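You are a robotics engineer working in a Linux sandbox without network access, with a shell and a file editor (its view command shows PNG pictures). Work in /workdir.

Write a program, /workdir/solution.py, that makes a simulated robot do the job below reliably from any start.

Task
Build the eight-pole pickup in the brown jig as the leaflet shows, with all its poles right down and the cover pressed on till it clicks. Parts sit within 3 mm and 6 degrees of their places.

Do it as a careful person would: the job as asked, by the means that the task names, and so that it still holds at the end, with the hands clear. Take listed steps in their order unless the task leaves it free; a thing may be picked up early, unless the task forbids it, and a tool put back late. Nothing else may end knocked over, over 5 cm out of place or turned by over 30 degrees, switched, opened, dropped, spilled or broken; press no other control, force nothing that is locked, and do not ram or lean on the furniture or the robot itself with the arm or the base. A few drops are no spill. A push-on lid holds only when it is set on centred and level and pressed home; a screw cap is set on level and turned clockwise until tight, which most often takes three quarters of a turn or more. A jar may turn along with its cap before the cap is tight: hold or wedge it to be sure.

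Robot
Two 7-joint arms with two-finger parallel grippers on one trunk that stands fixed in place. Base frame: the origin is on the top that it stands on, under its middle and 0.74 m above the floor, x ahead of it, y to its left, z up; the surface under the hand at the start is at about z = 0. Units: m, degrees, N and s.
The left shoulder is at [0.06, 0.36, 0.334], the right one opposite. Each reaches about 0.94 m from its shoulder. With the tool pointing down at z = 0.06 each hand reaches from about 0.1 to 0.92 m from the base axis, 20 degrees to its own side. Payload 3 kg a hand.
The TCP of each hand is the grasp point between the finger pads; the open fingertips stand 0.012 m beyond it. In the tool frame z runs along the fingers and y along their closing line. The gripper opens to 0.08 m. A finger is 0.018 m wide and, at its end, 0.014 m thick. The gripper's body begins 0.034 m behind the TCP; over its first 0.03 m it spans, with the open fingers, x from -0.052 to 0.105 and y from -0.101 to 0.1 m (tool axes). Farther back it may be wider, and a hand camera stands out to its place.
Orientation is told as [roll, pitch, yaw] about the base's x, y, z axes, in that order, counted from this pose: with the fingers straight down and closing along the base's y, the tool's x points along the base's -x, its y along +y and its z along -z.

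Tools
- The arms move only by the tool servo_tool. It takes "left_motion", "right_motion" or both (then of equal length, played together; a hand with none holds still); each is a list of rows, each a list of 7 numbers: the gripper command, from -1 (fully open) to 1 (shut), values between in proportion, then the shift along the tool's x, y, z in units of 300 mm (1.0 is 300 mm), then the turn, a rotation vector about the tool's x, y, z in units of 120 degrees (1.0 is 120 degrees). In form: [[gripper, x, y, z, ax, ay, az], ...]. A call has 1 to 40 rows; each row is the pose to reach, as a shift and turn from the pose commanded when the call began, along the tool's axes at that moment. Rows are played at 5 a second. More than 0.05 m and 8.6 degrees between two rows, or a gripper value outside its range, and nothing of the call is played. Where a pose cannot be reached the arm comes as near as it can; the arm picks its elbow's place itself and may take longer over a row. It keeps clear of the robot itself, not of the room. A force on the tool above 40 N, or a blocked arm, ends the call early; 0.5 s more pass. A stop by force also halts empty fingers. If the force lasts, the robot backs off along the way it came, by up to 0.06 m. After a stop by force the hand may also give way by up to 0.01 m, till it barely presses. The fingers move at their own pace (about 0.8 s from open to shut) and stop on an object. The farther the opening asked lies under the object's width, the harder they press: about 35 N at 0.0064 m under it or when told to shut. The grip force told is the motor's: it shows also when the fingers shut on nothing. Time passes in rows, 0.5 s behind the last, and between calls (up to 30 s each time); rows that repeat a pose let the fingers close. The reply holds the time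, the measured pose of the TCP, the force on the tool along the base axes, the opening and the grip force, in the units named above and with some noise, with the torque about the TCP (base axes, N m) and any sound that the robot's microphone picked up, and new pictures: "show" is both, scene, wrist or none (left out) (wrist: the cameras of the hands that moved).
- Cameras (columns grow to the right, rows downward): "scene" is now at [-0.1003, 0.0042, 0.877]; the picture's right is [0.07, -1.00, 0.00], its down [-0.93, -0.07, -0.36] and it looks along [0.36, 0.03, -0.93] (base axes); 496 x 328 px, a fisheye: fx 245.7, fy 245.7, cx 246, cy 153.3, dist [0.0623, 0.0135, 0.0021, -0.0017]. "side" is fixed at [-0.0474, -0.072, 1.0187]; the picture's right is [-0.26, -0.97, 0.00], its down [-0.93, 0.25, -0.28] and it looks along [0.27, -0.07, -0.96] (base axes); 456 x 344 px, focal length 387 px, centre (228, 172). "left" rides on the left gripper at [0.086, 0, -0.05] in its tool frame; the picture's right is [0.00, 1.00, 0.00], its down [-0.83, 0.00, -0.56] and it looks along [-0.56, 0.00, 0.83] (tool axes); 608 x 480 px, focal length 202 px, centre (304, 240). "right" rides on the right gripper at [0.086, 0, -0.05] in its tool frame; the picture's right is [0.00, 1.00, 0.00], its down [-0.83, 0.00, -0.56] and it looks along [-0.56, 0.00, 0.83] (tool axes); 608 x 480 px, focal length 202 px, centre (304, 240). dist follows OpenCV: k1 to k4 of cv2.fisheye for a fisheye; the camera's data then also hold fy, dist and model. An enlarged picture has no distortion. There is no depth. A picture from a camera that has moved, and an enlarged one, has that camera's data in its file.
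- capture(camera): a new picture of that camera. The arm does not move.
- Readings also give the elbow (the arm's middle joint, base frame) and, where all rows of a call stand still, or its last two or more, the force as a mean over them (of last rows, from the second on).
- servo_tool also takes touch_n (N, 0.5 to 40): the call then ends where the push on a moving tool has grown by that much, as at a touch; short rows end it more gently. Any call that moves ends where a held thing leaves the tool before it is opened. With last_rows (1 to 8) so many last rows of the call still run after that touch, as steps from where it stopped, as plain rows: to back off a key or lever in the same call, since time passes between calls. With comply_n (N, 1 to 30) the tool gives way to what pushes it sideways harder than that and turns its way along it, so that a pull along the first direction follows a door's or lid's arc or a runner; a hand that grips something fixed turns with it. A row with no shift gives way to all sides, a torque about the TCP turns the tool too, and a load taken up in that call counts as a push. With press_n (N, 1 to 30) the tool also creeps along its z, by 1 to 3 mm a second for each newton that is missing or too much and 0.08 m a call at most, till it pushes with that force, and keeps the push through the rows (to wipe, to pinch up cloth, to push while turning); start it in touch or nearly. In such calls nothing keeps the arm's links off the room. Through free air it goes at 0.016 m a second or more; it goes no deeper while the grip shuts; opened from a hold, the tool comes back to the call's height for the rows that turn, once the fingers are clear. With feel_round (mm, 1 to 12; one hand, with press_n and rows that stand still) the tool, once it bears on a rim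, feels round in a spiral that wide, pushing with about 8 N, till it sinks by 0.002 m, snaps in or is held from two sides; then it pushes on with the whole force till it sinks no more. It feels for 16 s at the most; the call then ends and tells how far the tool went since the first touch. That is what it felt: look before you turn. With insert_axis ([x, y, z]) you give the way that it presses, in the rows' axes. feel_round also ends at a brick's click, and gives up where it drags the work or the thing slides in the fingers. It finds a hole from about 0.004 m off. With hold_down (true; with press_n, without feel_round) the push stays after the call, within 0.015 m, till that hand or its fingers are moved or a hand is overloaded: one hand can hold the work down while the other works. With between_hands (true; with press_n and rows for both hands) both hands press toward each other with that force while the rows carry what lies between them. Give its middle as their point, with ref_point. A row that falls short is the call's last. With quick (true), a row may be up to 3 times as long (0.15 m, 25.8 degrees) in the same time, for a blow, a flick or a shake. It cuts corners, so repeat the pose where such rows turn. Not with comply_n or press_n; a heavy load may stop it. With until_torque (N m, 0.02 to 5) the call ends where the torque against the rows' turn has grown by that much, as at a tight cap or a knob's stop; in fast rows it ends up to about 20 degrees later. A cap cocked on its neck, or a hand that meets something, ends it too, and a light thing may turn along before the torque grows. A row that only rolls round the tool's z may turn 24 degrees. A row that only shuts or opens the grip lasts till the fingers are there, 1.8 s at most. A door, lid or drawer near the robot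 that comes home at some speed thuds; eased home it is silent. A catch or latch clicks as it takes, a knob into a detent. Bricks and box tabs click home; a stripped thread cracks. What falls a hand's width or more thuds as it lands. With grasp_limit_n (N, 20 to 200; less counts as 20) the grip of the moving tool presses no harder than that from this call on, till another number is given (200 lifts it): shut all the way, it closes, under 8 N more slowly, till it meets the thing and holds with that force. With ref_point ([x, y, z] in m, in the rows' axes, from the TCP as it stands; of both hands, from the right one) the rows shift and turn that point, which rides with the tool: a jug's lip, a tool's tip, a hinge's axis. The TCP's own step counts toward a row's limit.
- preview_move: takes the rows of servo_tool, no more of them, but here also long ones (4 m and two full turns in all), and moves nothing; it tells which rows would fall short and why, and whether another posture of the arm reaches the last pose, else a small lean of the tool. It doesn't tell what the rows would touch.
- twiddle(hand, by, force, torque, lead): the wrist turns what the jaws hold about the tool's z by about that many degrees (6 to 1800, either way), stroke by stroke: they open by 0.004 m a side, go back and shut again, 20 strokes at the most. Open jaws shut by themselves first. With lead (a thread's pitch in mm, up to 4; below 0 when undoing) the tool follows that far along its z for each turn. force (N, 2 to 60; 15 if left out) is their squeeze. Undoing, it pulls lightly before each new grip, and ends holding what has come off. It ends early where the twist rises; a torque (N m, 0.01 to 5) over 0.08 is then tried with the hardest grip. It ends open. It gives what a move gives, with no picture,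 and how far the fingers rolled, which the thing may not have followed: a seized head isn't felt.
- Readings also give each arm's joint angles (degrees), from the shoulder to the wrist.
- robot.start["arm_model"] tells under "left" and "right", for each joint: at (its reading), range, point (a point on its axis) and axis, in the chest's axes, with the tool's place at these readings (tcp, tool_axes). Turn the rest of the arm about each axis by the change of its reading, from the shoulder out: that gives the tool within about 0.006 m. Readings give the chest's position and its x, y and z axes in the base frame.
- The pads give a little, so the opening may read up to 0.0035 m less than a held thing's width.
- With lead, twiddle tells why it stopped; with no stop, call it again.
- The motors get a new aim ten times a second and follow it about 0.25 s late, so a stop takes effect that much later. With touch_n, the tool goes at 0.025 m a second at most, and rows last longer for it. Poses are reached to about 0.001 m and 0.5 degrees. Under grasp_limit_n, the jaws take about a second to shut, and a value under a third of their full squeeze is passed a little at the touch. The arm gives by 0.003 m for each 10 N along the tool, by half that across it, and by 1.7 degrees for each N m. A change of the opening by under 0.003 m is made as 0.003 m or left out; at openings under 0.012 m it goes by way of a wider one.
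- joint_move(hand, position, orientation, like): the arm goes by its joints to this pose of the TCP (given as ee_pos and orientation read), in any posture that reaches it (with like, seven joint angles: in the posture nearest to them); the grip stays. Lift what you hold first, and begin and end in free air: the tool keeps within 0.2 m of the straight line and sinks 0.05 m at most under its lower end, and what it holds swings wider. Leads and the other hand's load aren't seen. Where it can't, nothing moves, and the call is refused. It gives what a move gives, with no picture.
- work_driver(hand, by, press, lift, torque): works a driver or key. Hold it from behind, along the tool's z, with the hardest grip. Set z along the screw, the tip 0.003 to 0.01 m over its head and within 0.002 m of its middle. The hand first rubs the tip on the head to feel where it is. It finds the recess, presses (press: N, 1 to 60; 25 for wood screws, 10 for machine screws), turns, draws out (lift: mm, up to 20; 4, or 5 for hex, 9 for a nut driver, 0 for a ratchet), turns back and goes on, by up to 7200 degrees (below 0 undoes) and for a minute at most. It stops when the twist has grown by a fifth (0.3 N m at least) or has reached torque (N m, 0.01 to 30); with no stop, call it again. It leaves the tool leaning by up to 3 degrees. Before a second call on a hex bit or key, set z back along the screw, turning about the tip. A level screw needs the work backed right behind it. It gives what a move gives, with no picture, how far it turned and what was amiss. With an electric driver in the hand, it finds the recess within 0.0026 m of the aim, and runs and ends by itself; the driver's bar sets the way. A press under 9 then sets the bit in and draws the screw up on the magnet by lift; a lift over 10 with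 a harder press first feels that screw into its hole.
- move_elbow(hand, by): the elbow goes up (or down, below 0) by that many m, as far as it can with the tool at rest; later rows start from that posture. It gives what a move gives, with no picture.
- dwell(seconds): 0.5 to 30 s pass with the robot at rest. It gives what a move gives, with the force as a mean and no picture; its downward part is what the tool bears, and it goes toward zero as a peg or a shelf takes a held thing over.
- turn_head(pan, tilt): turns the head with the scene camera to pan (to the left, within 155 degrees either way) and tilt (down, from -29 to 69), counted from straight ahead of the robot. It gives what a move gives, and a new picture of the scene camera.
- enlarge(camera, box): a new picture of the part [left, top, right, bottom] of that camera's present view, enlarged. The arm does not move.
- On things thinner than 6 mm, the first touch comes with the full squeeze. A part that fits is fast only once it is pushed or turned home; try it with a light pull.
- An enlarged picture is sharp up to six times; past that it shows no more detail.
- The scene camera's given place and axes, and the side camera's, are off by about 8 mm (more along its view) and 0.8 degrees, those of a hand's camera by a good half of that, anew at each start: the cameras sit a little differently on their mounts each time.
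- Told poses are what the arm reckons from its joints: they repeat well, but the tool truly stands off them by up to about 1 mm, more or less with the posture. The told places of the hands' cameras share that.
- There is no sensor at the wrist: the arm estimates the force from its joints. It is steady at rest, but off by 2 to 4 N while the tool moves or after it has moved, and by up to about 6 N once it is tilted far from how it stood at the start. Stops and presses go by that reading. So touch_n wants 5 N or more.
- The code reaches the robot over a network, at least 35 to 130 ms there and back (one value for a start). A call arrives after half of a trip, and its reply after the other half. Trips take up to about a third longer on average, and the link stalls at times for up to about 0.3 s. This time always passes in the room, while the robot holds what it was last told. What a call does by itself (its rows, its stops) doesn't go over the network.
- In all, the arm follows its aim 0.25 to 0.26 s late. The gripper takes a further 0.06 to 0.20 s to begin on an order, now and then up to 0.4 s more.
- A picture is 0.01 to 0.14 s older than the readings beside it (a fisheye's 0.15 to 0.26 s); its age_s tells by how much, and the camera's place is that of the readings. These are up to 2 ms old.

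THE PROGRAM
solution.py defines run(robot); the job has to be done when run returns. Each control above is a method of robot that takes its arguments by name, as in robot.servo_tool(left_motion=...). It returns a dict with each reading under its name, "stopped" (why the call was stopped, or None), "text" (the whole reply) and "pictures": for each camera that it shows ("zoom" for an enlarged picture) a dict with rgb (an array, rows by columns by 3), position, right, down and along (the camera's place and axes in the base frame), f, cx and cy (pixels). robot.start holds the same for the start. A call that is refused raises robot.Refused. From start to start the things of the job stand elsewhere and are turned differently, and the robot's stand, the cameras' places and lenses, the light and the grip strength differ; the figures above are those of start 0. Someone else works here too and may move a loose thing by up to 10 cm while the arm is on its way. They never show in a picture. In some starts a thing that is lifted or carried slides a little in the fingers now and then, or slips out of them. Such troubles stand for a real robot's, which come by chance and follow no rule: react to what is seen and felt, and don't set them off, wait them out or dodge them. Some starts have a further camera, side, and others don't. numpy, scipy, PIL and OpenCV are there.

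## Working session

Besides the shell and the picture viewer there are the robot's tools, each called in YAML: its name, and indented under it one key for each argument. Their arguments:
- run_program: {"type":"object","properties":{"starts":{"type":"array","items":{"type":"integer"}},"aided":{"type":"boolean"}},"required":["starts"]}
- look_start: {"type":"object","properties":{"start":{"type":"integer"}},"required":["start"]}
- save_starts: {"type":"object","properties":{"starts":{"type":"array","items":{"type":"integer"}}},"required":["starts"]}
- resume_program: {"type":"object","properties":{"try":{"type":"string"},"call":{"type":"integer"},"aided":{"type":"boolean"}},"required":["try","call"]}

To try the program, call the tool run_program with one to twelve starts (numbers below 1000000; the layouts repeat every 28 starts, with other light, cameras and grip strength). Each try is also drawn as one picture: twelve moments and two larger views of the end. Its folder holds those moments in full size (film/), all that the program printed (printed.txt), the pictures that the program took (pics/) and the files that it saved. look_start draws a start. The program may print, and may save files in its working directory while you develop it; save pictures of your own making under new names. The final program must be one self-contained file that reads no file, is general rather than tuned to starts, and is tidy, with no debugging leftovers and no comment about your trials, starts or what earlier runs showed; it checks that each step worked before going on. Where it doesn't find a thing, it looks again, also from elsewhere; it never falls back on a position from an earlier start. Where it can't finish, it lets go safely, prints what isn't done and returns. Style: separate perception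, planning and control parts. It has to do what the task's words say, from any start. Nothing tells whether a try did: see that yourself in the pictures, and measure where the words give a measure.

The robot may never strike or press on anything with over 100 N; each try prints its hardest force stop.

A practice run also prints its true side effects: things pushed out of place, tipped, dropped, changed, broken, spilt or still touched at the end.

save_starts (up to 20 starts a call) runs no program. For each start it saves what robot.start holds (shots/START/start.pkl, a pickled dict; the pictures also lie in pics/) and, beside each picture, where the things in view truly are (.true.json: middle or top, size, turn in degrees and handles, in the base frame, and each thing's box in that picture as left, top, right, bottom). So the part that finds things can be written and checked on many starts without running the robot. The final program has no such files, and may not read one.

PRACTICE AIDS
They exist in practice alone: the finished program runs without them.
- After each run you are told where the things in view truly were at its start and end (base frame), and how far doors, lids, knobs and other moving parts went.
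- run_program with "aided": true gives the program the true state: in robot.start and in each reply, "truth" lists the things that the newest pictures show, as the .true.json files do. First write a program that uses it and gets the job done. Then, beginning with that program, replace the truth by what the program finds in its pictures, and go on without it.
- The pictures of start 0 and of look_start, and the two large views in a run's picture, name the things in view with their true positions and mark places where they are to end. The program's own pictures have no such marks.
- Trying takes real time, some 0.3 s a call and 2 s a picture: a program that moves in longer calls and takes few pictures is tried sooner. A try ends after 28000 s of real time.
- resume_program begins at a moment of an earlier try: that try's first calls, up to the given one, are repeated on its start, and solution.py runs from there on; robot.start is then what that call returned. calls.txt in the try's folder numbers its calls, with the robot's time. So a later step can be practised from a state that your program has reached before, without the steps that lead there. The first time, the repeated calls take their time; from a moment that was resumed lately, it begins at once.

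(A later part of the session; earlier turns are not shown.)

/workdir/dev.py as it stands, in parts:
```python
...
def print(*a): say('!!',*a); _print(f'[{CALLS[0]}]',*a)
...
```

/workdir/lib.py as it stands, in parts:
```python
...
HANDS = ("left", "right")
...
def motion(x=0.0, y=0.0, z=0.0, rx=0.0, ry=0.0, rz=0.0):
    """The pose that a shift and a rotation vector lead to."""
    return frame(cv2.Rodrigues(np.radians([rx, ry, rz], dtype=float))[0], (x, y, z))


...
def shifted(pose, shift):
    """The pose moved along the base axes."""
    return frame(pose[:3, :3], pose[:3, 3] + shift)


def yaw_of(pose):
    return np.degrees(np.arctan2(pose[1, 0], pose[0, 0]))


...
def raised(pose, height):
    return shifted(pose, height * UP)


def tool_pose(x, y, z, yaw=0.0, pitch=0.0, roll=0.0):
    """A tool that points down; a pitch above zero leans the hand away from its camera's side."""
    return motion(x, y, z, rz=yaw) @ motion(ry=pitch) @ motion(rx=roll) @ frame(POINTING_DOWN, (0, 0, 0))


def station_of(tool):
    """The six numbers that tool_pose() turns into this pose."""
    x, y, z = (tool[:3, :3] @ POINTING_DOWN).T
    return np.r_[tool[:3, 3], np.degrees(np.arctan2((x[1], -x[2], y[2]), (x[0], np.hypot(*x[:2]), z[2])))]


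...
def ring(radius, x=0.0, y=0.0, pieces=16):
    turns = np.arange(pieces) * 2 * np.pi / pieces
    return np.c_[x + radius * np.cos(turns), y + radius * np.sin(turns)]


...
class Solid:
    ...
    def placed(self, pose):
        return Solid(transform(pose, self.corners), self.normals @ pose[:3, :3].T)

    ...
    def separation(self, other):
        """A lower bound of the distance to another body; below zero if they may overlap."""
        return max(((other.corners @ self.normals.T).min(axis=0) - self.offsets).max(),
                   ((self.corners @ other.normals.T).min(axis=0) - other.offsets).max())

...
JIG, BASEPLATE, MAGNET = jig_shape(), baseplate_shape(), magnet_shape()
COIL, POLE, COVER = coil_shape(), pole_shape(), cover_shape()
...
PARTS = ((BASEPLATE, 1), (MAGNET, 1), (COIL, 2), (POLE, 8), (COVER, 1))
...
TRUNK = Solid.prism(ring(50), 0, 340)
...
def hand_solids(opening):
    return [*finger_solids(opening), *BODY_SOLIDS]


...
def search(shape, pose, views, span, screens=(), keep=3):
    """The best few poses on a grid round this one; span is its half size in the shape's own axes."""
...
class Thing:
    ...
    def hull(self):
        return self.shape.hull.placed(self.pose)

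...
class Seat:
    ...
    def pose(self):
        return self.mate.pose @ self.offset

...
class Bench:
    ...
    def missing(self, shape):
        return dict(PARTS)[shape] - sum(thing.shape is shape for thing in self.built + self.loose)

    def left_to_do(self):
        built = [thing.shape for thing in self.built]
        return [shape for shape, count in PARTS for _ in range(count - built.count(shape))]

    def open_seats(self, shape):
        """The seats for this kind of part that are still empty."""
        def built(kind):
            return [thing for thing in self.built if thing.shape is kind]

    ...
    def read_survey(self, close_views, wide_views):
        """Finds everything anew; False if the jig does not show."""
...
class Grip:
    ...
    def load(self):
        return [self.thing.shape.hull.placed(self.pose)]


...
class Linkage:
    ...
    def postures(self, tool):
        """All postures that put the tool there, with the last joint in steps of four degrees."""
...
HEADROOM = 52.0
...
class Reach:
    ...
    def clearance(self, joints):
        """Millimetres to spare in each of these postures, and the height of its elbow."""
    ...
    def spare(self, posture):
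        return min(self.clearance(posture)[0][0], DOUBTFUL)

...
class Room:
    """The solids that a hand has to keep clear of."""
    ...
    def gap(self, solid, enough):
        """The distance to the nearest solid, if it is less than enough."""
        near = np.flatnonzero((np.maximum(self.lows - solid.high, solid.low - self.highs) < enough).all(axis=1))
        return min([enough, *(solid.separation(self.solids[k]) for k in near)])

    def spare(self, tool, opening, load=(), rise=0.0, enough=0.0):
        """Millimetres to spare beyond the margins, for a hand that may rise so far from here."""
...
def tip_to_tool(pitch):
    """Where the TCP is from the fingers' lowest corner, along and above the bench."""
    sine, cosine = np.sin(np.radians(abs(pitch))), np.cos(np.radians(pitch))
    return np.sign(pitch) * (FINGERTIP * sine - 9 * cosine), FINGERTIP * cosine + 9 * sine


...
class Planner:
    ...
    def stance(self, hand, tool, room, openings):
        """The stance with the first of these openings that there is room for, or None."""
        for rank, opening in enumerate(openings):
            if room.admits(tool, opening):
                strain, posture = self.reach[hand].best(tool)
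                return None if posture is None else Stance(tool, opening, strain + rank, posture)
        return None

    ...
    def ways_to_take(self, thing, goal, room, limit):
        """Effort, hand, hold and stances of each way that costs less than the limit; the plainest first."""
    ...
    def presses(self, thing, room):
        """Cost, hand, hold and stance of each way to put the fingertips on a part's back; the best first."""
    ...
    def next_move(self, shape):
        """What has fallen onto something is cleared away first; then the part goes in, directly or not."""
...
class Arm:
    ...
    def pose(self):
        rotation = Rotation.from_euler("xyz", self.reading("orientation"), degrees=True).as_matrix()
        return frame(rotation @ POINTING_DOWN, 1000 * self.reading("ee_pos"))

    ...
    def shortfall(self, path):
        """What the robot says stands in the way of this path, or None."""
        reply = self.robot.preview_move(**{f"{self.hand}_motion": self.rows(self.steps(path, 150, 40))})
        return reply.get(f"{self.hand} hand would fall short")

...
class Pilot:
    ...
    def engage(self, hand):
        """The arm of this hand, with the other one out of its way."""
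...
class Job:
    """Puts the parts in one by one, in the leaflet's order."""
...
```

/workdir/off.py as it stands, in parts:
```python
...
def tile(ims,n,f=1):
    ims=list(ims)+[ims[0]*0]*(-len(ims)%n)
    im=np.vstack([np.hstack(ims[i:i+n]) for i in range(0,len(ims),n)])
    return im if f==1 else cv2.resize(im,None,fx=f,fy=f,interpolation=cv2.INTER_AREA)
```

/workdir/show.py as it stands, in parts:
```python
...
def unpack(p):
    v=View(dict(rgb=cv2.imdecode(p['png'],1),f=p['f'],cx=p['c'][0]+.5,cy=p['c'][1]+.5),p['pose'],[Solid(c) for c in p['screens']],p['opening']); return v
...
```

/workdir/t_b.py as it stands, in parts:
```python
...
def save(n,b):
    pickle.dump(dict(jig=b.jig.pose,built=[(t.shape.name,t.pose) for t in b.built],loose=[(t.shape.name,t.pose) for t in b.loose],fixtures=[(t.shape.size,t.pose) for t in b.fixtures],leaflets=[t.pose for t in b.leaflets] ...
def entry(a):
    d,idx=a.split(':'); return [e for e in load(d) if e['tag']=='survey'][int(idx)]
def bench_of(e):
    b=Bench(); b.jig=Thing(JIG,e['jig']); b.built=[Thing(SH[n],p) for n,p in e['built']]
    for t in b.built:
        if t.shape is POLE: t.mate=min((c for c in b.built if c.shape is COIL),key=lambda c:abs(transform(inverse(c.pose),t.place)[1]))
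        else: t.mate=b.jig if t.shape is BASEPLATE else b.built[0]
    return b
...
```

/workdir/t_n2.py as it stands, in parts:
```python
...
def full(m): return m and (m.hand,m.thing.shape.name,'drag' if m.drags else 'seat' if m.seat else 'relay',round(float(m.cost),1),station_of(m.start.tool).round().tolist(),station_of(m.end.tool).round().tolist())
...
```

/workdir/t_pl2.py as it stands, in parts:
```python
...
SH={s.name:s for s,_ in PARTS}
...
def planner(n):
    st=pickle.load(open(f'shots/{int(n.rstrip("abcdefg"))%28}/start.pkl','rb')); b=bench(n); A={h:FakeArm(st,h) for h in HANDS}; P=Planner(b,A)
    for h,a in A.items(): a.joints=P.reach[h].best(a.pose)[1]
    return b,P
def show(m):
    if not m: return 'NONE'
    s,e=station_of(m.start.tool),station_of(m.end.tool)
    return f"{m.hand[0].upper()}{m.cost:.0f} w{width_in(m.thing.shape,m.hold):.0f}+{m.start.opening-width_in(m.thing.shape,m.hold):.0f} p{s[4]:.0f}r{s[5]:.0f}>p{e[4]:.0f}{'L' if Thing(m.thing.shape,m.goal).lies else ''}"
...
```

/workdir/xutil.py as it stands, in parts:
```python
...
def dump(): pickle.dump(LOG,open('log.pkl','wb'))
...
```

View /workdir/runs/034_start180/film/08_954s.png

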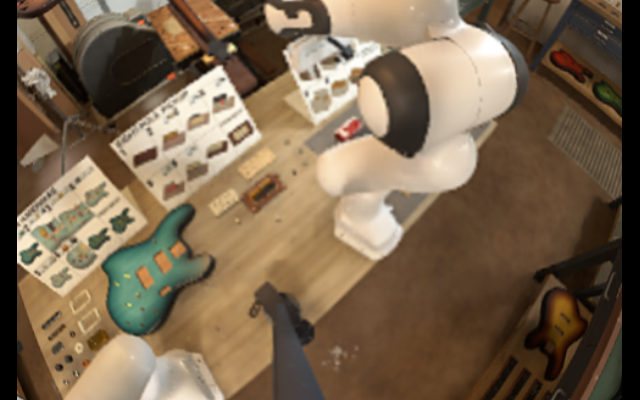

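```bash
cd /workdir; cat > t_180b.py <<'E'
from t_pl2 import *
import itertools
b,P=planner('180a')
c=[t for t in b.loose if t.shape is COIL][0]
for x,y,yaw in [(63,40,112),(75,20,107),(70,-30,90),(90,40,112),(40,-70,20),(30,-90,107),(90,0,0),(100,0,90),(110,40,107)]:
    c.pose=motion(x,y,rz=yaw); t0=time.time(); m=P.next_move(COIL)
    print((x,y,yaw),'gap trunk',round(TRUNK.separation(c.hull),1),show(m),m and (m.drags,station_of(m.start.tool).round()),round(time.time()-t0),'s',flush=True)
E
./py t_180b.py; python3 - <<'E'
import json,glob,os
d='/workdir/runs/034_start180/pics/'
for n in sorted(os.listdir(d)):
    if n.endswith('json') and ('left' in n or 'right' in n) and int(n.split('_')[0])<480:
        j=json.load(open(d+n)); print(n,j['position'],j['along'])
E
```

```text
(63, 40, 112) gap trunk 12.1 NONE None 0 s
(75, 20, 107) gap trunk 16.6 NONE None 1 s
(70, -30, 90) gap trunk 8.8 L18 w22+11 p48r0>p45 (False, array([ 70., -58.,  22., -90.,  48.,   0.])) 2 s
(90, 40, 112) gap trunk 37.2 R13 w89+-53 p-22r0>p-22 (True, array([  90.,   40.,   26., -158.,  -22.,    0.])) 2 s
(40, -70, 20) gap trunk 18.3 R23 w22+11 p48r0>p48 (False, array([ 66., -60.,  22.,  20.,  48.,   0.])) 1 s
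(30, -90, 107) gap trunk 0.6 L8 w22+11 p-10r0>p-10 (False, array([  38., -117.,   20.,  107.,  -10.,    0.])) 1 s
(90, 0, 0) gap trunk -4.5 L5 w22+11 p-20r0>p-20 (False, array([110.,  -0.,  21., 180., -20.,   0.])) 1 s
(100, 0, 90) gap trunk 38.8 L14 w89+-53 p42r0>p42 (True, array([105.,   0.,  27.,  -0.,  42.,   0.])) 3 s
(110, 40, 107) gap trunk 55.9 R10 w89+-53 p-12r0>p-12 (True, array([ 108.,   39.,   26., -163.,  -12.,    0.])) 2 s
000_left.json [0.4733, -0.0618, 0.3307] [0.561, 0.0002, -0.8278]
000_right.json [0.3462, -0.5128, 0.375] [0.5628, -0.0001, -0.8266]
012_right.json [0.3238, -0.5605, 0.4135] [0.1431, 0.004, -0.9897]
020_right.json [0.2322, -0.38, 0.4053] [0.2784, -0.0024, -0.9605]
036_left.json [0.3141, -0.219, 0.4138] [0.1401, -0.0007, -0.9901]
045_left.json [0.1756, -0.0395, 0.3985] [0.3733, 0.003, -0.9276]
138_right.json [0.2838, -0.5048, 0.4137] [0.1405, 0.0003, -0.9901]
150_right.json [0.1922, -0.3254, 0.4045] [0.282, 0.0012, -0.9595]
167_left.json [0.274, -0.1642, 0.4135] [0.1425, 0.0002, -0.9898]
178_left.json [0.1344, 0.0156, 0.3975] [0.382, 0.0038, -0.9242]
247_right.json [0.2937, -0.5904, 0.4132] [0.1456, 0.0004, -0.9894]
258_right.json [0.2022, -0.4104, 0.4047] [0.279, 0.0013, -0.9603]
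275_left.json [0.2837, -0.2485, 0.4133] [0.1437, -0.0035, -0.9896]
289_left.json [0.1455, -0.0694, 0.3973] [0.379, 0.0041, -0.9254]
303_right.json [0.3235, -0.5601, 0.4131] [0.146, -0.0008, -0.9893]
314_right.json [0.2322, -0.3794, 0.405] [0.2788, -0.0037, -0.9604]
330_left.json [0.3143, -0.2194, 0.4134] [0.1382, 0.0008, -0.9904]
345_left.json [0.1754, -0.0392, 0.3979] [0.377, 0.0031, -0.9262]
359_right.json [0.284, -0.5052, 0.4135] [0.1395, 0.0007, -0.9902]
370_right.json [0.1926, -0.3248, 0.405] [0.2792, 0.0042, -0.9602]
386_left.json [0.2736, -0.1644, 0.4132] [0.1468, -0.0015, -0.9892]
401_left.json [0.1353, 0.0162, 0.3976] [0.3792, -0.0007, -0.9253]
415_right.json [0.2932, -0.5904, 0.4132] [0.1449, -0.0009, -0.9894]
426_right.json [0.2024, -0.4102, 0.4053] [0.2781, -0.0009, -0.9605]
442_left.json [0.2838, -0.2491, 0.4135] [0.1414, -0.0032, -0.9899]
456_left.json [0.1457, -0.0687, 0.3975] [0.3781, -0.0003, -0.9257]
471_right.json [0.3239, -0.56, 0.4132] [0.1415, 0.0005, -0.99]
```

```bash
cd /workdir; python3 - <<'E'
import json,cv2,numpy as np,os
d='runs/034_start180/pics/'
ims=[]
for k in list(range(178,190)):
    for n in (f'{k:03d}_zoom',f'{k:03d}_left'):
        if os.path.exists(d+n+'.json'):
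            j=json.load(open(d+n+'.json')); R=np.array([j['right'],j['down'],j['along']]); p=R@(np.array([.063,.040,.006])-j['position']); u=np.array([j['cx'],j['cy']])+j['f']*p[:2]/p[2]
            print(n,u.round(),j['f'])
E
```

```text
178_left [318. 110.] 202.0
179_zoom [1271.  440.] 808.1
180_zoom [663. 439.] 808.1
181_zoom [ 55. 440.] 808.1
182_zoom [1271.  -40.] 808.1
183_zoom [663. -40.] 808.1
184_zoom [ 56. -40.] 808.1
185_zoom [1272. -520.] 808.1
186_zoom [ 664. -520.] 808.1
187_zoom [  56. -520.] 808.1
```

View /workdir/runs/034_start180/pics/178_left.png

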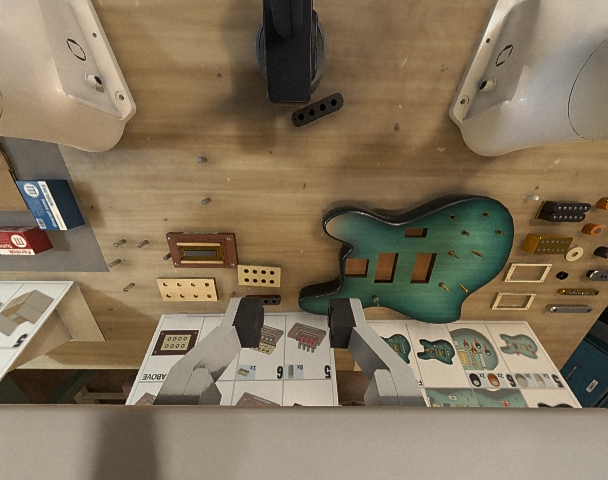

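```bash
cd /workdir; nproc; cat > t_all.py <<'E'
import glob,os,sys
from t_b import *
from multiprocessing import Pool
def one(k):
    ds=[d for d in sorted(glob.glob('runs/0*_start*'),reverse=True) if int(d.split('start')[1].split('_')[0])%28==k and os.path.exists(d+'/log.pkl')]
    for d in ds:
        try:
            e=entry(d+':0')
            if e['built']: continue
            b=bench_of(e); b.read_survey([unpack(p) for p in e['close']],[unpack(p) for p in e['wide']])
            if any(b.missing(s) for s,_ in PARTS): continue
            save(f'{k}g',b); return k,d
        except Exception as x: pass
    return k,None
print(Pool(os.cpu_count()).map(one,range(28)))
E
./py t_all.py
```

```text
2
[(0, 'runs/033_start168'), (1, 'runs/033_start169'), (2, 'runs/033_start170'), (3, 'runs/033_start171'), (4, 'runs/033_start172'), (5, 'runs/033_start173'), (6, 'runs/031_start146'), (7, 'runs/031_start147'), (8, 'runs/031_start148'), (9, 'runs/031_start149'), (10, 'runs/032_start150'), (11, 'runs/032_start151'), (12, 'runs/035_start180'), (13, 'runs/032_start153'), (14, 'runs/032_start154'), (15, 'runs/032_start155'), (16, 'runs/032_start156'), (17, 'runs/032_start157'), (18, 'runs/032_start158'), (19, 'runs/032_start159'), (20, 'runs/032_start160'), (21, 'runs/032_start161'), (22, 'runs/033_start162'), (23, 'runs/033_start163'), (24, 'runs/033_start164'), (25, 'runs/033_start165'), (26, 'runs/033_start166'), (27, 'runs/033_start167')]
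```

```bash
cd /workdir; cat > t_mc.py <<'E'
# displaced parts: does the planner get them into their seats?
from t_pl2 import *
from multiprocessing import Pool
import os
def build(b,t,seat):
    b.loose.remove(t); b.built.append(Thing(t.shape,seat.pose,mate=seat.mate))
def case(seed):
    r=np.random.default_rng(seed); k=seed%28; b,P=planner(f'{k}g')
    shape=[BASEPLATE,MAGNET,COIL,COIL,COVER,POLE][r.integers(6)]
    th=r.choice([t for t in b.loose if t.shape is shape]); old=th.pose
    for _ in range(200):
        a=r.uniform(0,2*np.pi); d=r.uniform(60,100); th.pose=shifted(old@motion(rz=r.uniform(-15,15)),(d*np.cos(a),d*np.sin(a),0))
        if Room(b,[th]).gap(th.hull,5)>=4 and th.hull.low[0]>-20: break
    else: return seed,None
    for s in list(b.left_to_do()):
        rest=[t for t in b.loose if t.shape is s and t is not th]
        if s is shape and not rest: break
        build(b,rest[0],b.open_seats(s)[0])
    at=(*th.pose[:2,3].round().astype(int).tolist(),int(yaw_of(th.pose)%180)); log=[]; t0=time.time()
    for _ in range(7):
        m=P.next_move(shape)
        if not m: return seed,('FAIL',k,shape.name,at,log,round(time.time()-t0))
        log.append(('drag' if m.drags else 'seat' if m.seat else 'relay')+m.hand[0].upper()+f'{m.cost:.0f}'+('' if m.thing is th else ':'+m.thing.shape.name)); P.hand=m.hand
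        if m.seat: return seed,('ok',k,shape.name,at,log,round(time.time()-t0))
        m.thing.pose=m.goal
    return seed,('LOOP',k,shape.name,at,log,round(time.time()-t0))
if __name__=='__main__':
    seeds=range(int(sys.argv[1]),int(sys.argv[2])) if len(sys.argv)==3 else map(int,sys.argv[2:])
    R=[]
    for seed,res in Pool(2).imap_unordered(case,seeds):
        if res: R.append((seed,res))
        if res and (res[0]!='ok' or len(sys.argv)!=3): print(seed,res,flush=True)
    print(len(R),'cases',sum(r[0]!='ok' for _,r in R),'bad'); pickle.dump(R,open(f'mc_{sys.argv[1]}.pkl','wb'))
E
time timeout 570 ./py t_mc.py 0 560
```

```text
41 ('FAIL', 13, 'coil', (138, -290, 97), [], 2)
66 ('FAIL', 10, 'pole', (169, -395, 168), [], 3)
101 ('FAIL', 17, 'magnet', (135, -311, 133), [], 1)
133 ('FAIL', 21, 'coil', (161, -420, 68), [], 2)
139 ('FAIL', 27, 'coil', (160, -390, 66), [], 0)
145 ('FAIL', 5, 'coil', (161, -391, 94), [], 0)
185 ('FAIL', 17, 'magnet', (163, -321, 116), [], 1)
188 ('FAIL', 20, 'coil', (181, -406, 178), [], 0)
205 ('FAIL', 9, 'coil', (174, -327, 120), [], 2)
253 ('FAIL', 1, 'coil', (165, -360, 88), [], 1)
274 ('FAIL', 22, 'coil', (150, -350, 87), [], 0)
295 ('FAIL', 15, 'magnet', (299, 8, 176), [], 12)
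348 ('FAIL', 12, 'magnet', (182, -359, 100), [], 1)
373 ('FAIL', 9, 'coil', (149, -327, 132), [], 1)
371 ('FAIL', 7, 'pole', (519, -404, 167), [], 4)
407 ('FAIL', 15, 'magnet', (275, 38, 177), [], 8)
438 ('FAIL', 18, 'pole', (60, -252, 10), [], 1)
439 ('FAIL', 19, 'coil', (169, -385, 101), [], 1)
498 ('FAIL', 22, 'coil', (155, -362, 95), [], 0)
506 ('FAIL', 2, 'coil', (145, -319, 99), [], 1)
523 ('FAIL', 19, 'magnet', (179, -352, 80), [], 2)
527 ('FAIL', 23, 'pole', (117, -273, 0), [], 2)
540 ('FAIL', 8, 'magnet', (174, -363, 65), [], 1)
real	9m30.012s
user	0m0.831s
sys	0m0.108s
```

```bash
cd /workdir; pkill -f t_mc.py; cat > t_dz.py <<'E'
from t_pl2 import *
CASES=[(12,'coil',(63,40,112)),(12,'coil',(75,20,107)),(13,'coil',(138,-290,97)),(10,'pole',(169,-395,168)),(17,'magnet',(135,-311,133)),(21,'coil',(161,-420,68)),(27,'coil',(160,-390,66)),(5,'coil',(161,-391,94)),(17,'magnet',(163,-321,116)),(20,'coil',(181,-406,178)),(9,'coil',(174,-327,120)),(1,'coil',(165,-360,88)),(22,'coil',(150,-350,87)),(15,'magnet',(299,8,176)),(12,'magnet',(182,-359,100)),(9,'coil',(149,-327,132)),(7,'pole',(519,-404,167)),(15,'magnet',(275,38,177)),(18,'pole',(60,-252,10)),(19,'coil',(169,-385,101)),(22,'coil',(155,-362,95)),(2,'coil',(145,-319,99)),(19,'magnet',(179,-352,80)),(23,'pole',(117,-273,0)),(8,'magnet',(174,-363,65))]
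def setup(k,name,at):
    b,P=planner(f'{k}g'); shape=SH[name]; pose=motion(*at[:2],rz=at[2])
    c=[t for t in b.loose if t.shape is shape and 55<np.linalg.norm(t.pose[:2,3]-at[:2])<105] or [t for t in b.loose if t.shape is shape]
    th=min(c,key=lambda t:np.linalg.norm(t.pose[:2,3]-at[:2])); th.pose=pose
    for s in list(b.left_to_do()):
        rest=[t for t in b.loose if t.shape is s and t is not th]
        if s is shape and not rest: break
        seat=b.open_seats(s)[0]; b.loose.remove(rest[0]); b.built.append(Thing(s,seat.pose,mate=seat.mate))
    return b,P,th
def draw(b,th,tool=None,opening=20,k=1.0,size=150):
    im=np.full((2*size,2*size,3),255,np.uint8); c=th.pose[:2,3]
    def poly(s,col):
        p=((s.corners[:,:2]-c)*k)[:,::-1]*-1+size; cv2.polylines(im,[cv2.convexHull(p.astype(np.int32))],True,col,1)
    for s in Room(b,[th]).solids: poly(s,(0,0,0))
    poly(th.hull,(0,0,255))
    for s in hand_solids(opening)[:7] if tool is not None else (): poly(s.placed(tool),(255,0,0))
    return im
if __name__=='__main__':
  ims=[]
  for i,(k,name,at) in enumerate(CASES):
    b,P,th=setup(k,name,at); room=Room(b,[th])
    pr=P.presses(th,room) if name!='pole' else []
    w=[(round(e+s[0].cost),h[0],int(station_of(s[0].tool)[4])) for e,h,hold,s in P.ways_to_take(th,th.pose,room,lambda:40)]
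    print(i,k,name,at,'presses',len(pr),'takes',len(w),sorted(w)[:2],flush=True)
    im=draw(b,th); cv2.putText(im,str(i),(3,14),0,.5,(0,128,0)); ims.append(im)
  import off; cv2.imwrite('v/a.png',off.tile(ims,5))
E
./py t_dz.py
```

```text
0 12 coil (63, 40, 112) presses 0 takes 0 []
1 12 coil (75, 20, 107) presses 0 takes 0 []
2 13 coil (138, -290, 97) presses 0 takes 0 []
3 10 pole (169, -395, 168) presses 0 takes 0 []
4 17 magnet (135, -311, 133) presses 0 takes 0 []
5 21 coil (161, -420, 68) presses 0 takes 0 []
6 27 coil (160, -390, 66) presses 0 takes 0 []
7 5 coil (161, -391, 94) presses 0 takes 0 []
8 17 magnet (163, -321, 116) presses 0 takes 0 []
9 20 coil (181, -406, 178) presses 0 takes 0 []
10 9 coil (174, -327, 120) presses 0 takes 0 []
11 1 coil (165, -360, 88) presses 0 takes 0 []
12 22 coil (150, -350, 87) presses 0 takes 0 []
13 15 magnet (299, 8, 176) presses 66 takes 0 []
14 12 magnet (182, -359, 100) presses 0 takes 0 []
15 9 coil (149, -327, 132) presses 0 takes 0 []
16 7 pole (519, -404, 167) presses 0 takes 0 []
17 15 magnet (275, 38, 177) presses 20 takes 8 [(2, 'l', 0), (2, 'l', 0)]
18 18 pole (60, -252, 10) presses 0 takes 0 []
19 19 coil (169, -385, 101) presses 0 takes 0 []
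20 22 coil (155, -362, 95) presses 0 takes 0 []
21 2 coil (145, -319, 99) presses 0 takes 0 []
22 19 magnet (179, -352, 80) presses 0 takes 0 []
23 23 pole (117, -273, 0) presses 0 takes 0 []
24 8 magnet (174, -363, 65) presses 0 takes 0 []
```

View /workdir/v/a.png

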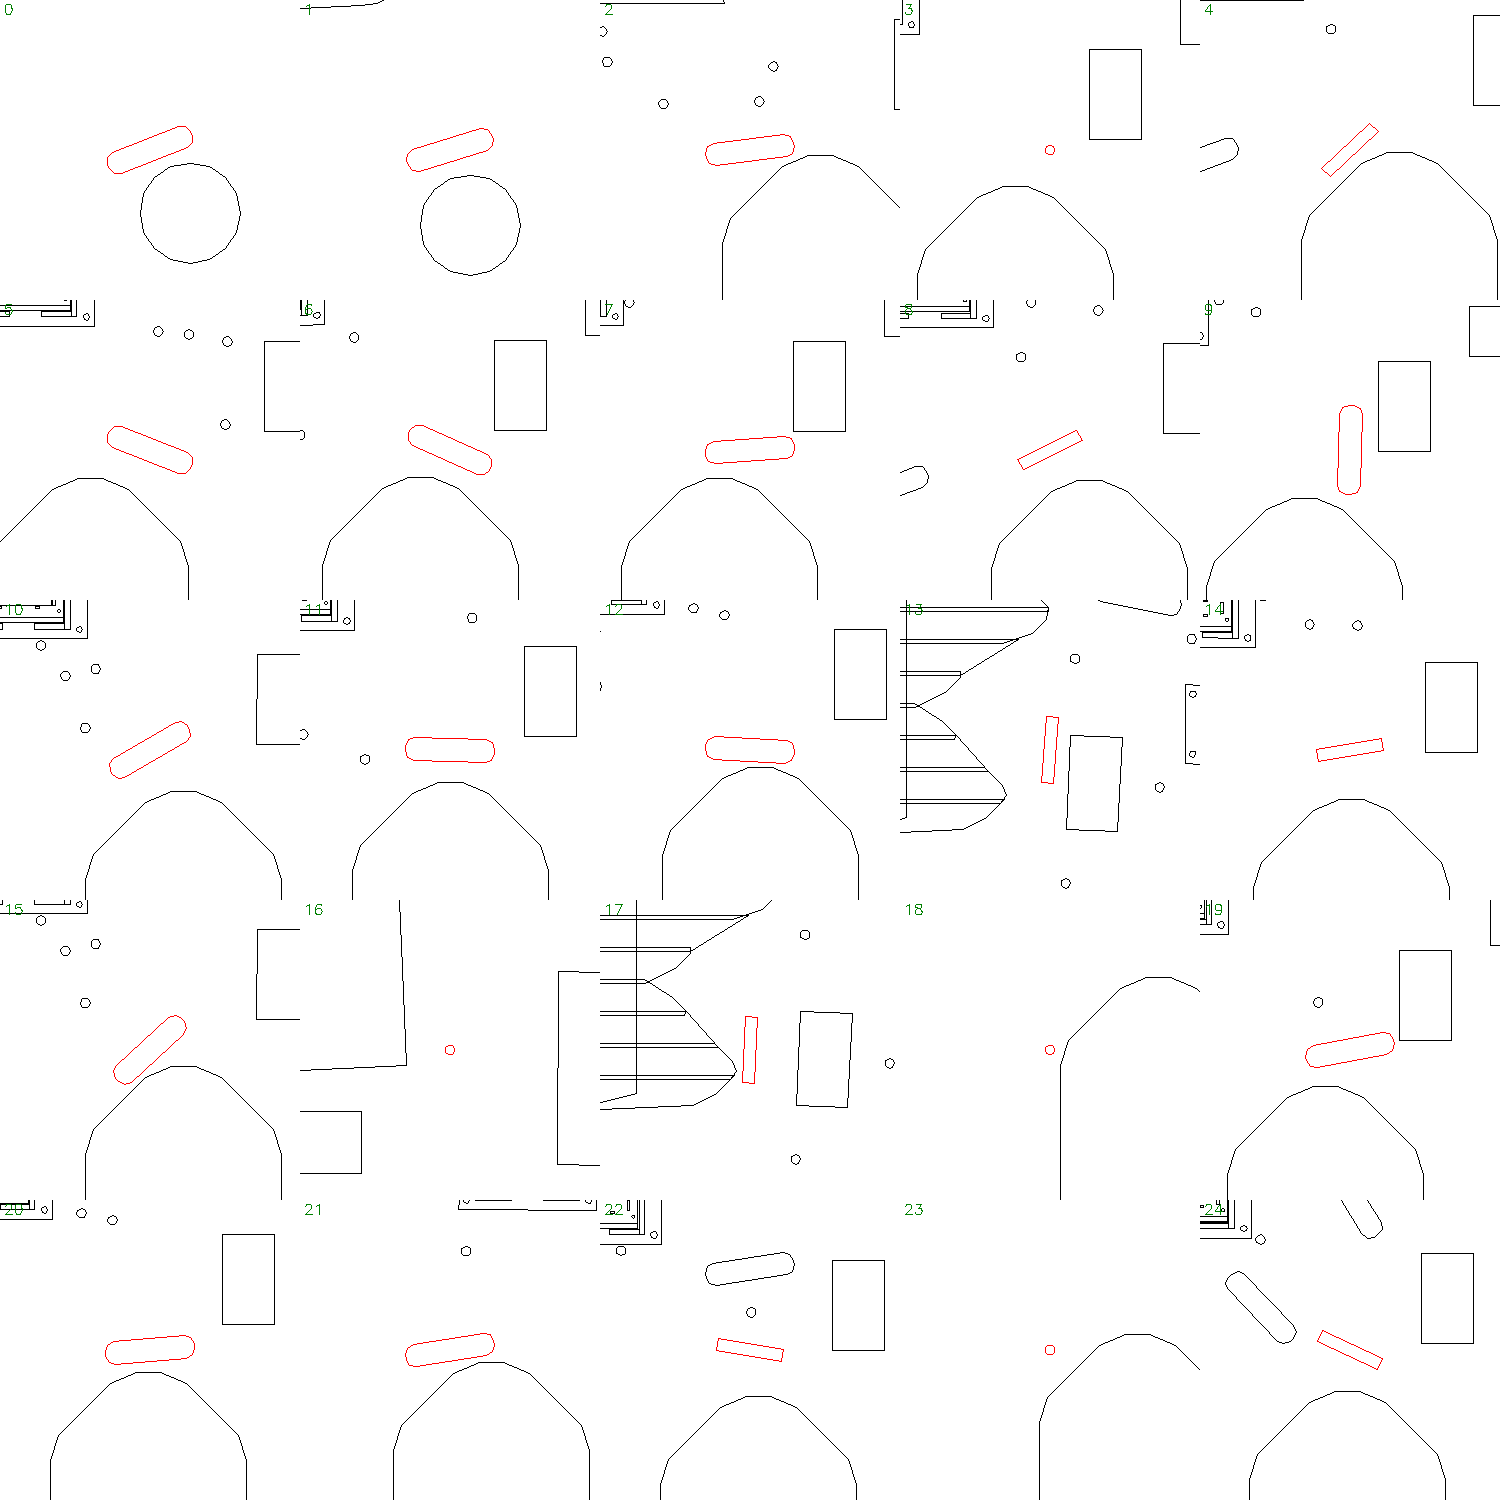

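```bash
cd /workdir; cat > t_mv.py <<'E'
import glob,re,numpy as np
for f in sorted(glob.glob('runs/0*_start*/trace.txt')):
    prev=None; ev=None; clean=True
    for l in open(f):
        if 'SURVEY True' in l:
            cur=[(m[0],float(m[1]),float(m[2])) for m in re.findall(r"\('(\w+)', (-?[\d.]+), (-?[\d.]+), (-?[\d.]+), ",l)]
            if prev and ev:
                new=[c for c in cur if c[0]==ev[0] and all(np.hypot(c[1]-p[1],c[2]-p[2])>8 for p in prev if p[0]==c[0])]
                if len(new)==1: print(f.split('/')[1][:3],f.split('start')[1].split('/')[0],ev[0],[round(v) for v in ev[1:]],'->',new[0][1:],round(np.hypot(new[0][1]-ev[1],new[0][2]-ev[2])),end=' | ')
            prev,ev=cur,None
        m=re.search(r"MOVE \w+ \('\w+', '(\w+)', '\w+', [\d.]+, '\[\s*(-?[\d.]+)\s+(-?[\d.]+)",l)
        if m: last=(m[1],float(m[2]),float(m[3]))
        if 'is not where it was' in l and 'jig' not in l: ev=last
E
python3 t_mv.py
```

```text
013 1 pole [383, -198] -> (212.0, -86.0) 204 | 018 13 magnet [364, -389] -> (320.0, -345.0) 62 | 018 17 magnet [208, -398] -> (275.0, -373.0) 72 | 020 22 pole [324, -287] -> (227.0, -537.0) 268 | 021 34 magnet [167, -172] -> (230.0, -161.0) 64 | 021 35 coil [442, -130] -> (439.0, -78.0) 52 | 025 32 cover [357, -64] -> (330.0, 16.0) 84 | 026 40 magnet [229, -278] -> (156.0, -244.0) 81 | 026 41 baseplate [147, -93] -> (205.0, -45.0) 75 | 026 48 cover [288, -68] -> (207.0, -56.0) 82 | 026 52 baseplate [221, -84] -> (254.0, -10.0) 81 | 026 54 baseplate [91, -160] -> (10.0, -134.0) 85 | 026 57 baseplate [159, -110] -> (161.0, -56.0) 54 | 027 58 coil [200, -380] -> (237.0, -439.0) 70 | 029 102 pole [380, -76] -> (271.0, -170.0) 144 | 029 103 baseplate [193, -139] -> (156.0, -204.0) 75 | 029 107 magnet [303, -343] -> (235.0, -390.0) 83 |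 030 114 coil [195, -528] -> (116.0, -584.0) 97 | 030 122 coil [187, -238] -> (207.0, -305.0) 70 | 031 142 cover [405, -280] -> (373.0, -251.0) 43 | 032 157 magnet [209, -236] -> (193.0, -149.0) 88 | 032 160 cover [289, -68] -> (240.0, -36.0) 59 | 033 163 coil [194, -212] -> (170.0, -167.0) 51 | 033 167 baseplate [142, -40] -> (203.0, -34.0) 61 | 
```

```bash
cd /workdir; cat > t_dz2.py <<'E'
from t_dz import *
# nearest radius from the right column / trunk at which a fingertip press is possible, by pitch and hand
b,P=planner('1g'); b.loose=[]; b.fixtures=[]; room=Room(b)
for name,centre,bearings in (('arm',(60,-360),(-30,0,30,60,90)),('trunk',(0,0),(-60,-30,0,30,60))):
  for bearing in bearings:
    out=[]
    for hand in HANDS:
      best=(999,)
      for pitch in (-28,-22,42,50,56):
        for dy in (0,20,-20,40,-40):
          for r in range(56,int(min(best[0],170)),4):
            p=np.add(centre,r*np.array([np.cos(np.radians(bearing)),np.sin(np.radians(bearing))])); a,up=tip_to_tool(pitch)
            tool=motion(*p,rz=bearing+dy+180*(pitch<0))@tool_pose(a,0,12+up,0,pitch)
            s=P.stance(hand,tool,room,[0.0])
            if s: best=(r,pitch,dy,round(s.cost),round(P.reach[hand].spare(s.posture))); break
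      out.append((hand,best))
    print(name,bearing,out,flush=True)
E
./py t_dz2.py
```

```text
arm -30 [('left', (999,)), ('right', (104, 56, 0, 12, -9))]
arm 0 [('left', (104, 56, 0, 13, -9)), ('right', (104, 56, 0, 12, -9))]
arm 30 [('left', (104, 56, 0, 11, -9)), ('right', (104, 56, 0, 12, -9))]
arm 60 [('left', (104, 56, 0, 12, -9)), ('right', (104, 56, 0, 12, -9))]
arm 90 [('left', (116, 56, -20, 11, -4)), ('right', (116, 56, -20, 9, -4))]
trunk -60 [('left', (72, 56, 0, 10, -8)), ('right', (72, 56, 0, 15, -8))]
trunk -30 [('left', (72, 56, 0, 4, 0)), ('right', (72, 56, 0, 5, 0))]
trunk 0 [('left', (72, 56, 0, 2, 5)), ('right', (72, 56, 0, 2, 5))]
trunk 30 [('left', (76, 56, 20, 10, -2)), ('right', (76, 56, 20, 6, -2))]
trunk 60 [('left', (72, 56, 0, 15, -8)), ('right', (72, 56, 0, 10, -8))]
```

```bash
cd /workdir; cat > x_reach.py <<'E'


def run(robot):
    job = Job(robot)
    for hand in ("right", "left"):
        arm = job.pilot.engage(hand)
        for name, centre, bearings, radii in (("arm", (60, -360), (-20, 20, 55), range(140, 84, -5)),
                                              ("trunk", (0, 0), (-45, 0, 35), range(100, 49, -5))):
            out = []
            for bearing in bearings:
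                for pitch in (56, 50, -28):
                    last = None
                    for r in radii:
                        p = np.add(centre, r * np.array([np.cos(np.radians(bearing)), np.sin(np.radians(bearing))]))
                        a, up = tip_to_tool(pitch)
                        tool = motion(*p, rz=bearing + 180 * (pitch < 0)) @ tool_pose(a, 0, 12 + up, 0, pitch)
                        if any("no clear posture" in (arm.shortfall([raised(tool, h)]) or "") for h in (0, HEADROOM)):
                            break
                        J = arm.linkage.postures(tool)
                        last = (r, int(job.planner.reach[hand].clearance(J)[0].max()) if len(J) else None)
                    out.append((bearing, pitch, last))
            print(hand, name, out)
E
cat lib.py x_reach.py > solution.py
```

```text
(no output)
```

run_program:
  starts: [180]
  aided: true

```text
start 180: the program ran to its end; ended at 81 s after 509 calls; force stops 0; side effects: none; picture: runs/036_start180/film.png
truly, at the start (base frame, m): brass baseplate middle [0.241, -0.094, 0.009], turned 109.0 degrees; flat ceramic magnet middle [0.233, -0.301, 0.003], turned 96.0 degrees; wound copper coil middle [0.114, -0.045, 0.006], turned 107.0 degrees; wound copper coil middle [0.457, -0.078, 0.006], turned -88.0 degrees; steel pole piece middle [0.337, -0.271, 0.012], turned -78.0 degrees; steel pole piece middle [0.308, -0.318, 0.012], turned 97.0 degrees; steel pole piece middle [0.355, -0.393, 0.012], turned -107.0 degrees; steel pole piece middle [0.418, -0.382, 0.012], turned 101.0 degrees; steel pole piece middle [0.44, -0.146, 0.012], turned 4.0 degrees; steel pole piece middle [0.307, -0.366, 0.012], turned 116.0 degrees; cream pickup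 cover middle [0.384, -0.078, 0.008], turned 86.0 degrees; pickup leaflet middle [0.594, -0.119, 0.133], turned -88.0 degrees; carton leaflet middle [0.504, -0.72, 0.133], turned -90.0 degrees; boxed tuner set middle [0.3, -0.575, 0.017], turned -90.0 degrees; boxed pickup middle [0.225, -0.46, 0.018], turned 0.0 degrees; boxed knob set middle [0.3, -0.7, 0.015], turned -90.0 degrees
truly, at the end (base frame, m): brass baseplate middle [0.241, -0.094, 0.009], turned 109.0 degrees; flat ceramic magnet middle [0.233, -0.301, 0.003], turned 96.0 degrees; wound copper coil middle [0.114, -0.045, 0.006], turned 107.0 degrees; wound copper coil middle [0.457, -0.078, 0.006], turned -88.0 degrees; steel pole piece middle [0.355, -0.393, 0.012], turned -107.0 degrees; steel pole piece middle [0.418, -0.382, 0.012], turned 101.0 degrees; steel pole piece middle [0.44, -0.146, 0.012], turned 4.0 degrees; cream pickup cover middle [0.384, -0.078, 0.008], turned 86.0 degrees; pickup leaflet middle [0.594, -0.119, 0.133], turned -88.0 degrees; brown shipping carton back top flap middle [0.204, -0.78, 0.011], turned to 0.0 degrees (shut 90.0, open 0.0); boxed bridge middle [0.3, -0.82, 0.014], turned -90.0 degrees; boxed knob set middle [0.3, -0.7, 0.015], turned -90.0 degrees; brown shipping carton back wall middle [0.115, -0.78, 0.011], turned to 178.0 degrees (shut 90.0, open 0.0)
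truly, parts that move: brown shipping carton back top flap turns from 90 (shut) to 0 (open) degrees: 0 at the start, 0 to 0 on the way, 0 at the end; brown shipping carton back wall turns from 90 (shut) to 0 (open) degrees: 178 at the start, 178 to 178 on the way, 178 at the end
right arm [(-20, 56, (110, -3)), (-20, 50, (120, -6)), (-20, -28, None), (20, 56, (115, 1)), (20, 50, (125, -1)), (20, -28, None), (55, 56, (115, 1)), (55, 50, (130, 3)), (55, -28, None)]
right trunk [(-45, 56, (50, -24)), (-45, 50, (50, -38)), (-45, -28, (65, -34)), (0, 56, (50, -15)), (0, 50, (50, -28)), (0, -28, (65, -27)), (35, 56, (50, -22)), (35, 50, (50, -35)), (35, -28, (65, -32))]
left arm [(-20, 56, None), (-20, 50, None), (-20, -28, None), (20, 56, (115, 1)), (20, 50, (125, -1)), (20, -28, (130, -3)), (55, 56, (115, 1)), (55, 50, (125, -1)), (55, -28, (130, -3))]
left trunk [(-45, 56, (50, -25)), (-45, 50, (50, -38)), (-45, -28, (65, -34)), (0, 56, (50, -15)), (0, 50, (50, -28)), (0, -28, (65, -27)), (35, 56, (50, -22)), (35, 50, (50, -35)), (35, -28, (60, -37))]
```

```bash
cd /workdir; cp lib.py solution.py; ls -d runs/03[5-9]*
```

```text
runs/035_start180
runs/036_start180
```

```bash
cd /workdir; cat > t_tr.py <<'E'
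import json,cv2,numpy as np,os
from lib import *
d='runs/034_start180/pics/'
def cam(n):
    j=json.load(open(d+n+'.json')); return j,np.array([j['right'],j['down'],j['along']]),np.array(j['position'])*1000
ims=[]
for n in ('178_left','330_left','150_right','258_right'):
    j,R,c=cam(n); im=cv2.imread(d+n+'.png'); k=4
    def pr(p):
        q=(np.asarray(p,float)-c)@R.T; return np.array([j['cx'],j['cy']])-.5+j['f']*q[...,:2]/q[...,2:]
    u=pr((10,0,60)); h=85
    im=cv2.warpAffine(im,np.array([[k,0,k*(h-u[0])],[0,k,k*(h-u[1])]],float),(2*k*h,2*k*h),flags=cv2.INTER_CUBIC)
    im=np.uint8(255*(im/255.)**.6)
    for z in (0,100,200):
        cv2.polylines(im,[((pr(np.c_[ring(50),np.full(16,z)])-u+h)*k).astype(np.int32)],True,(0,255,0),1)
    ims.append(im)
import off; cv2.imwrite('v/a.png',off.tile(ims,2))
E
./py t_tr.py
```

```text
(no output)
```

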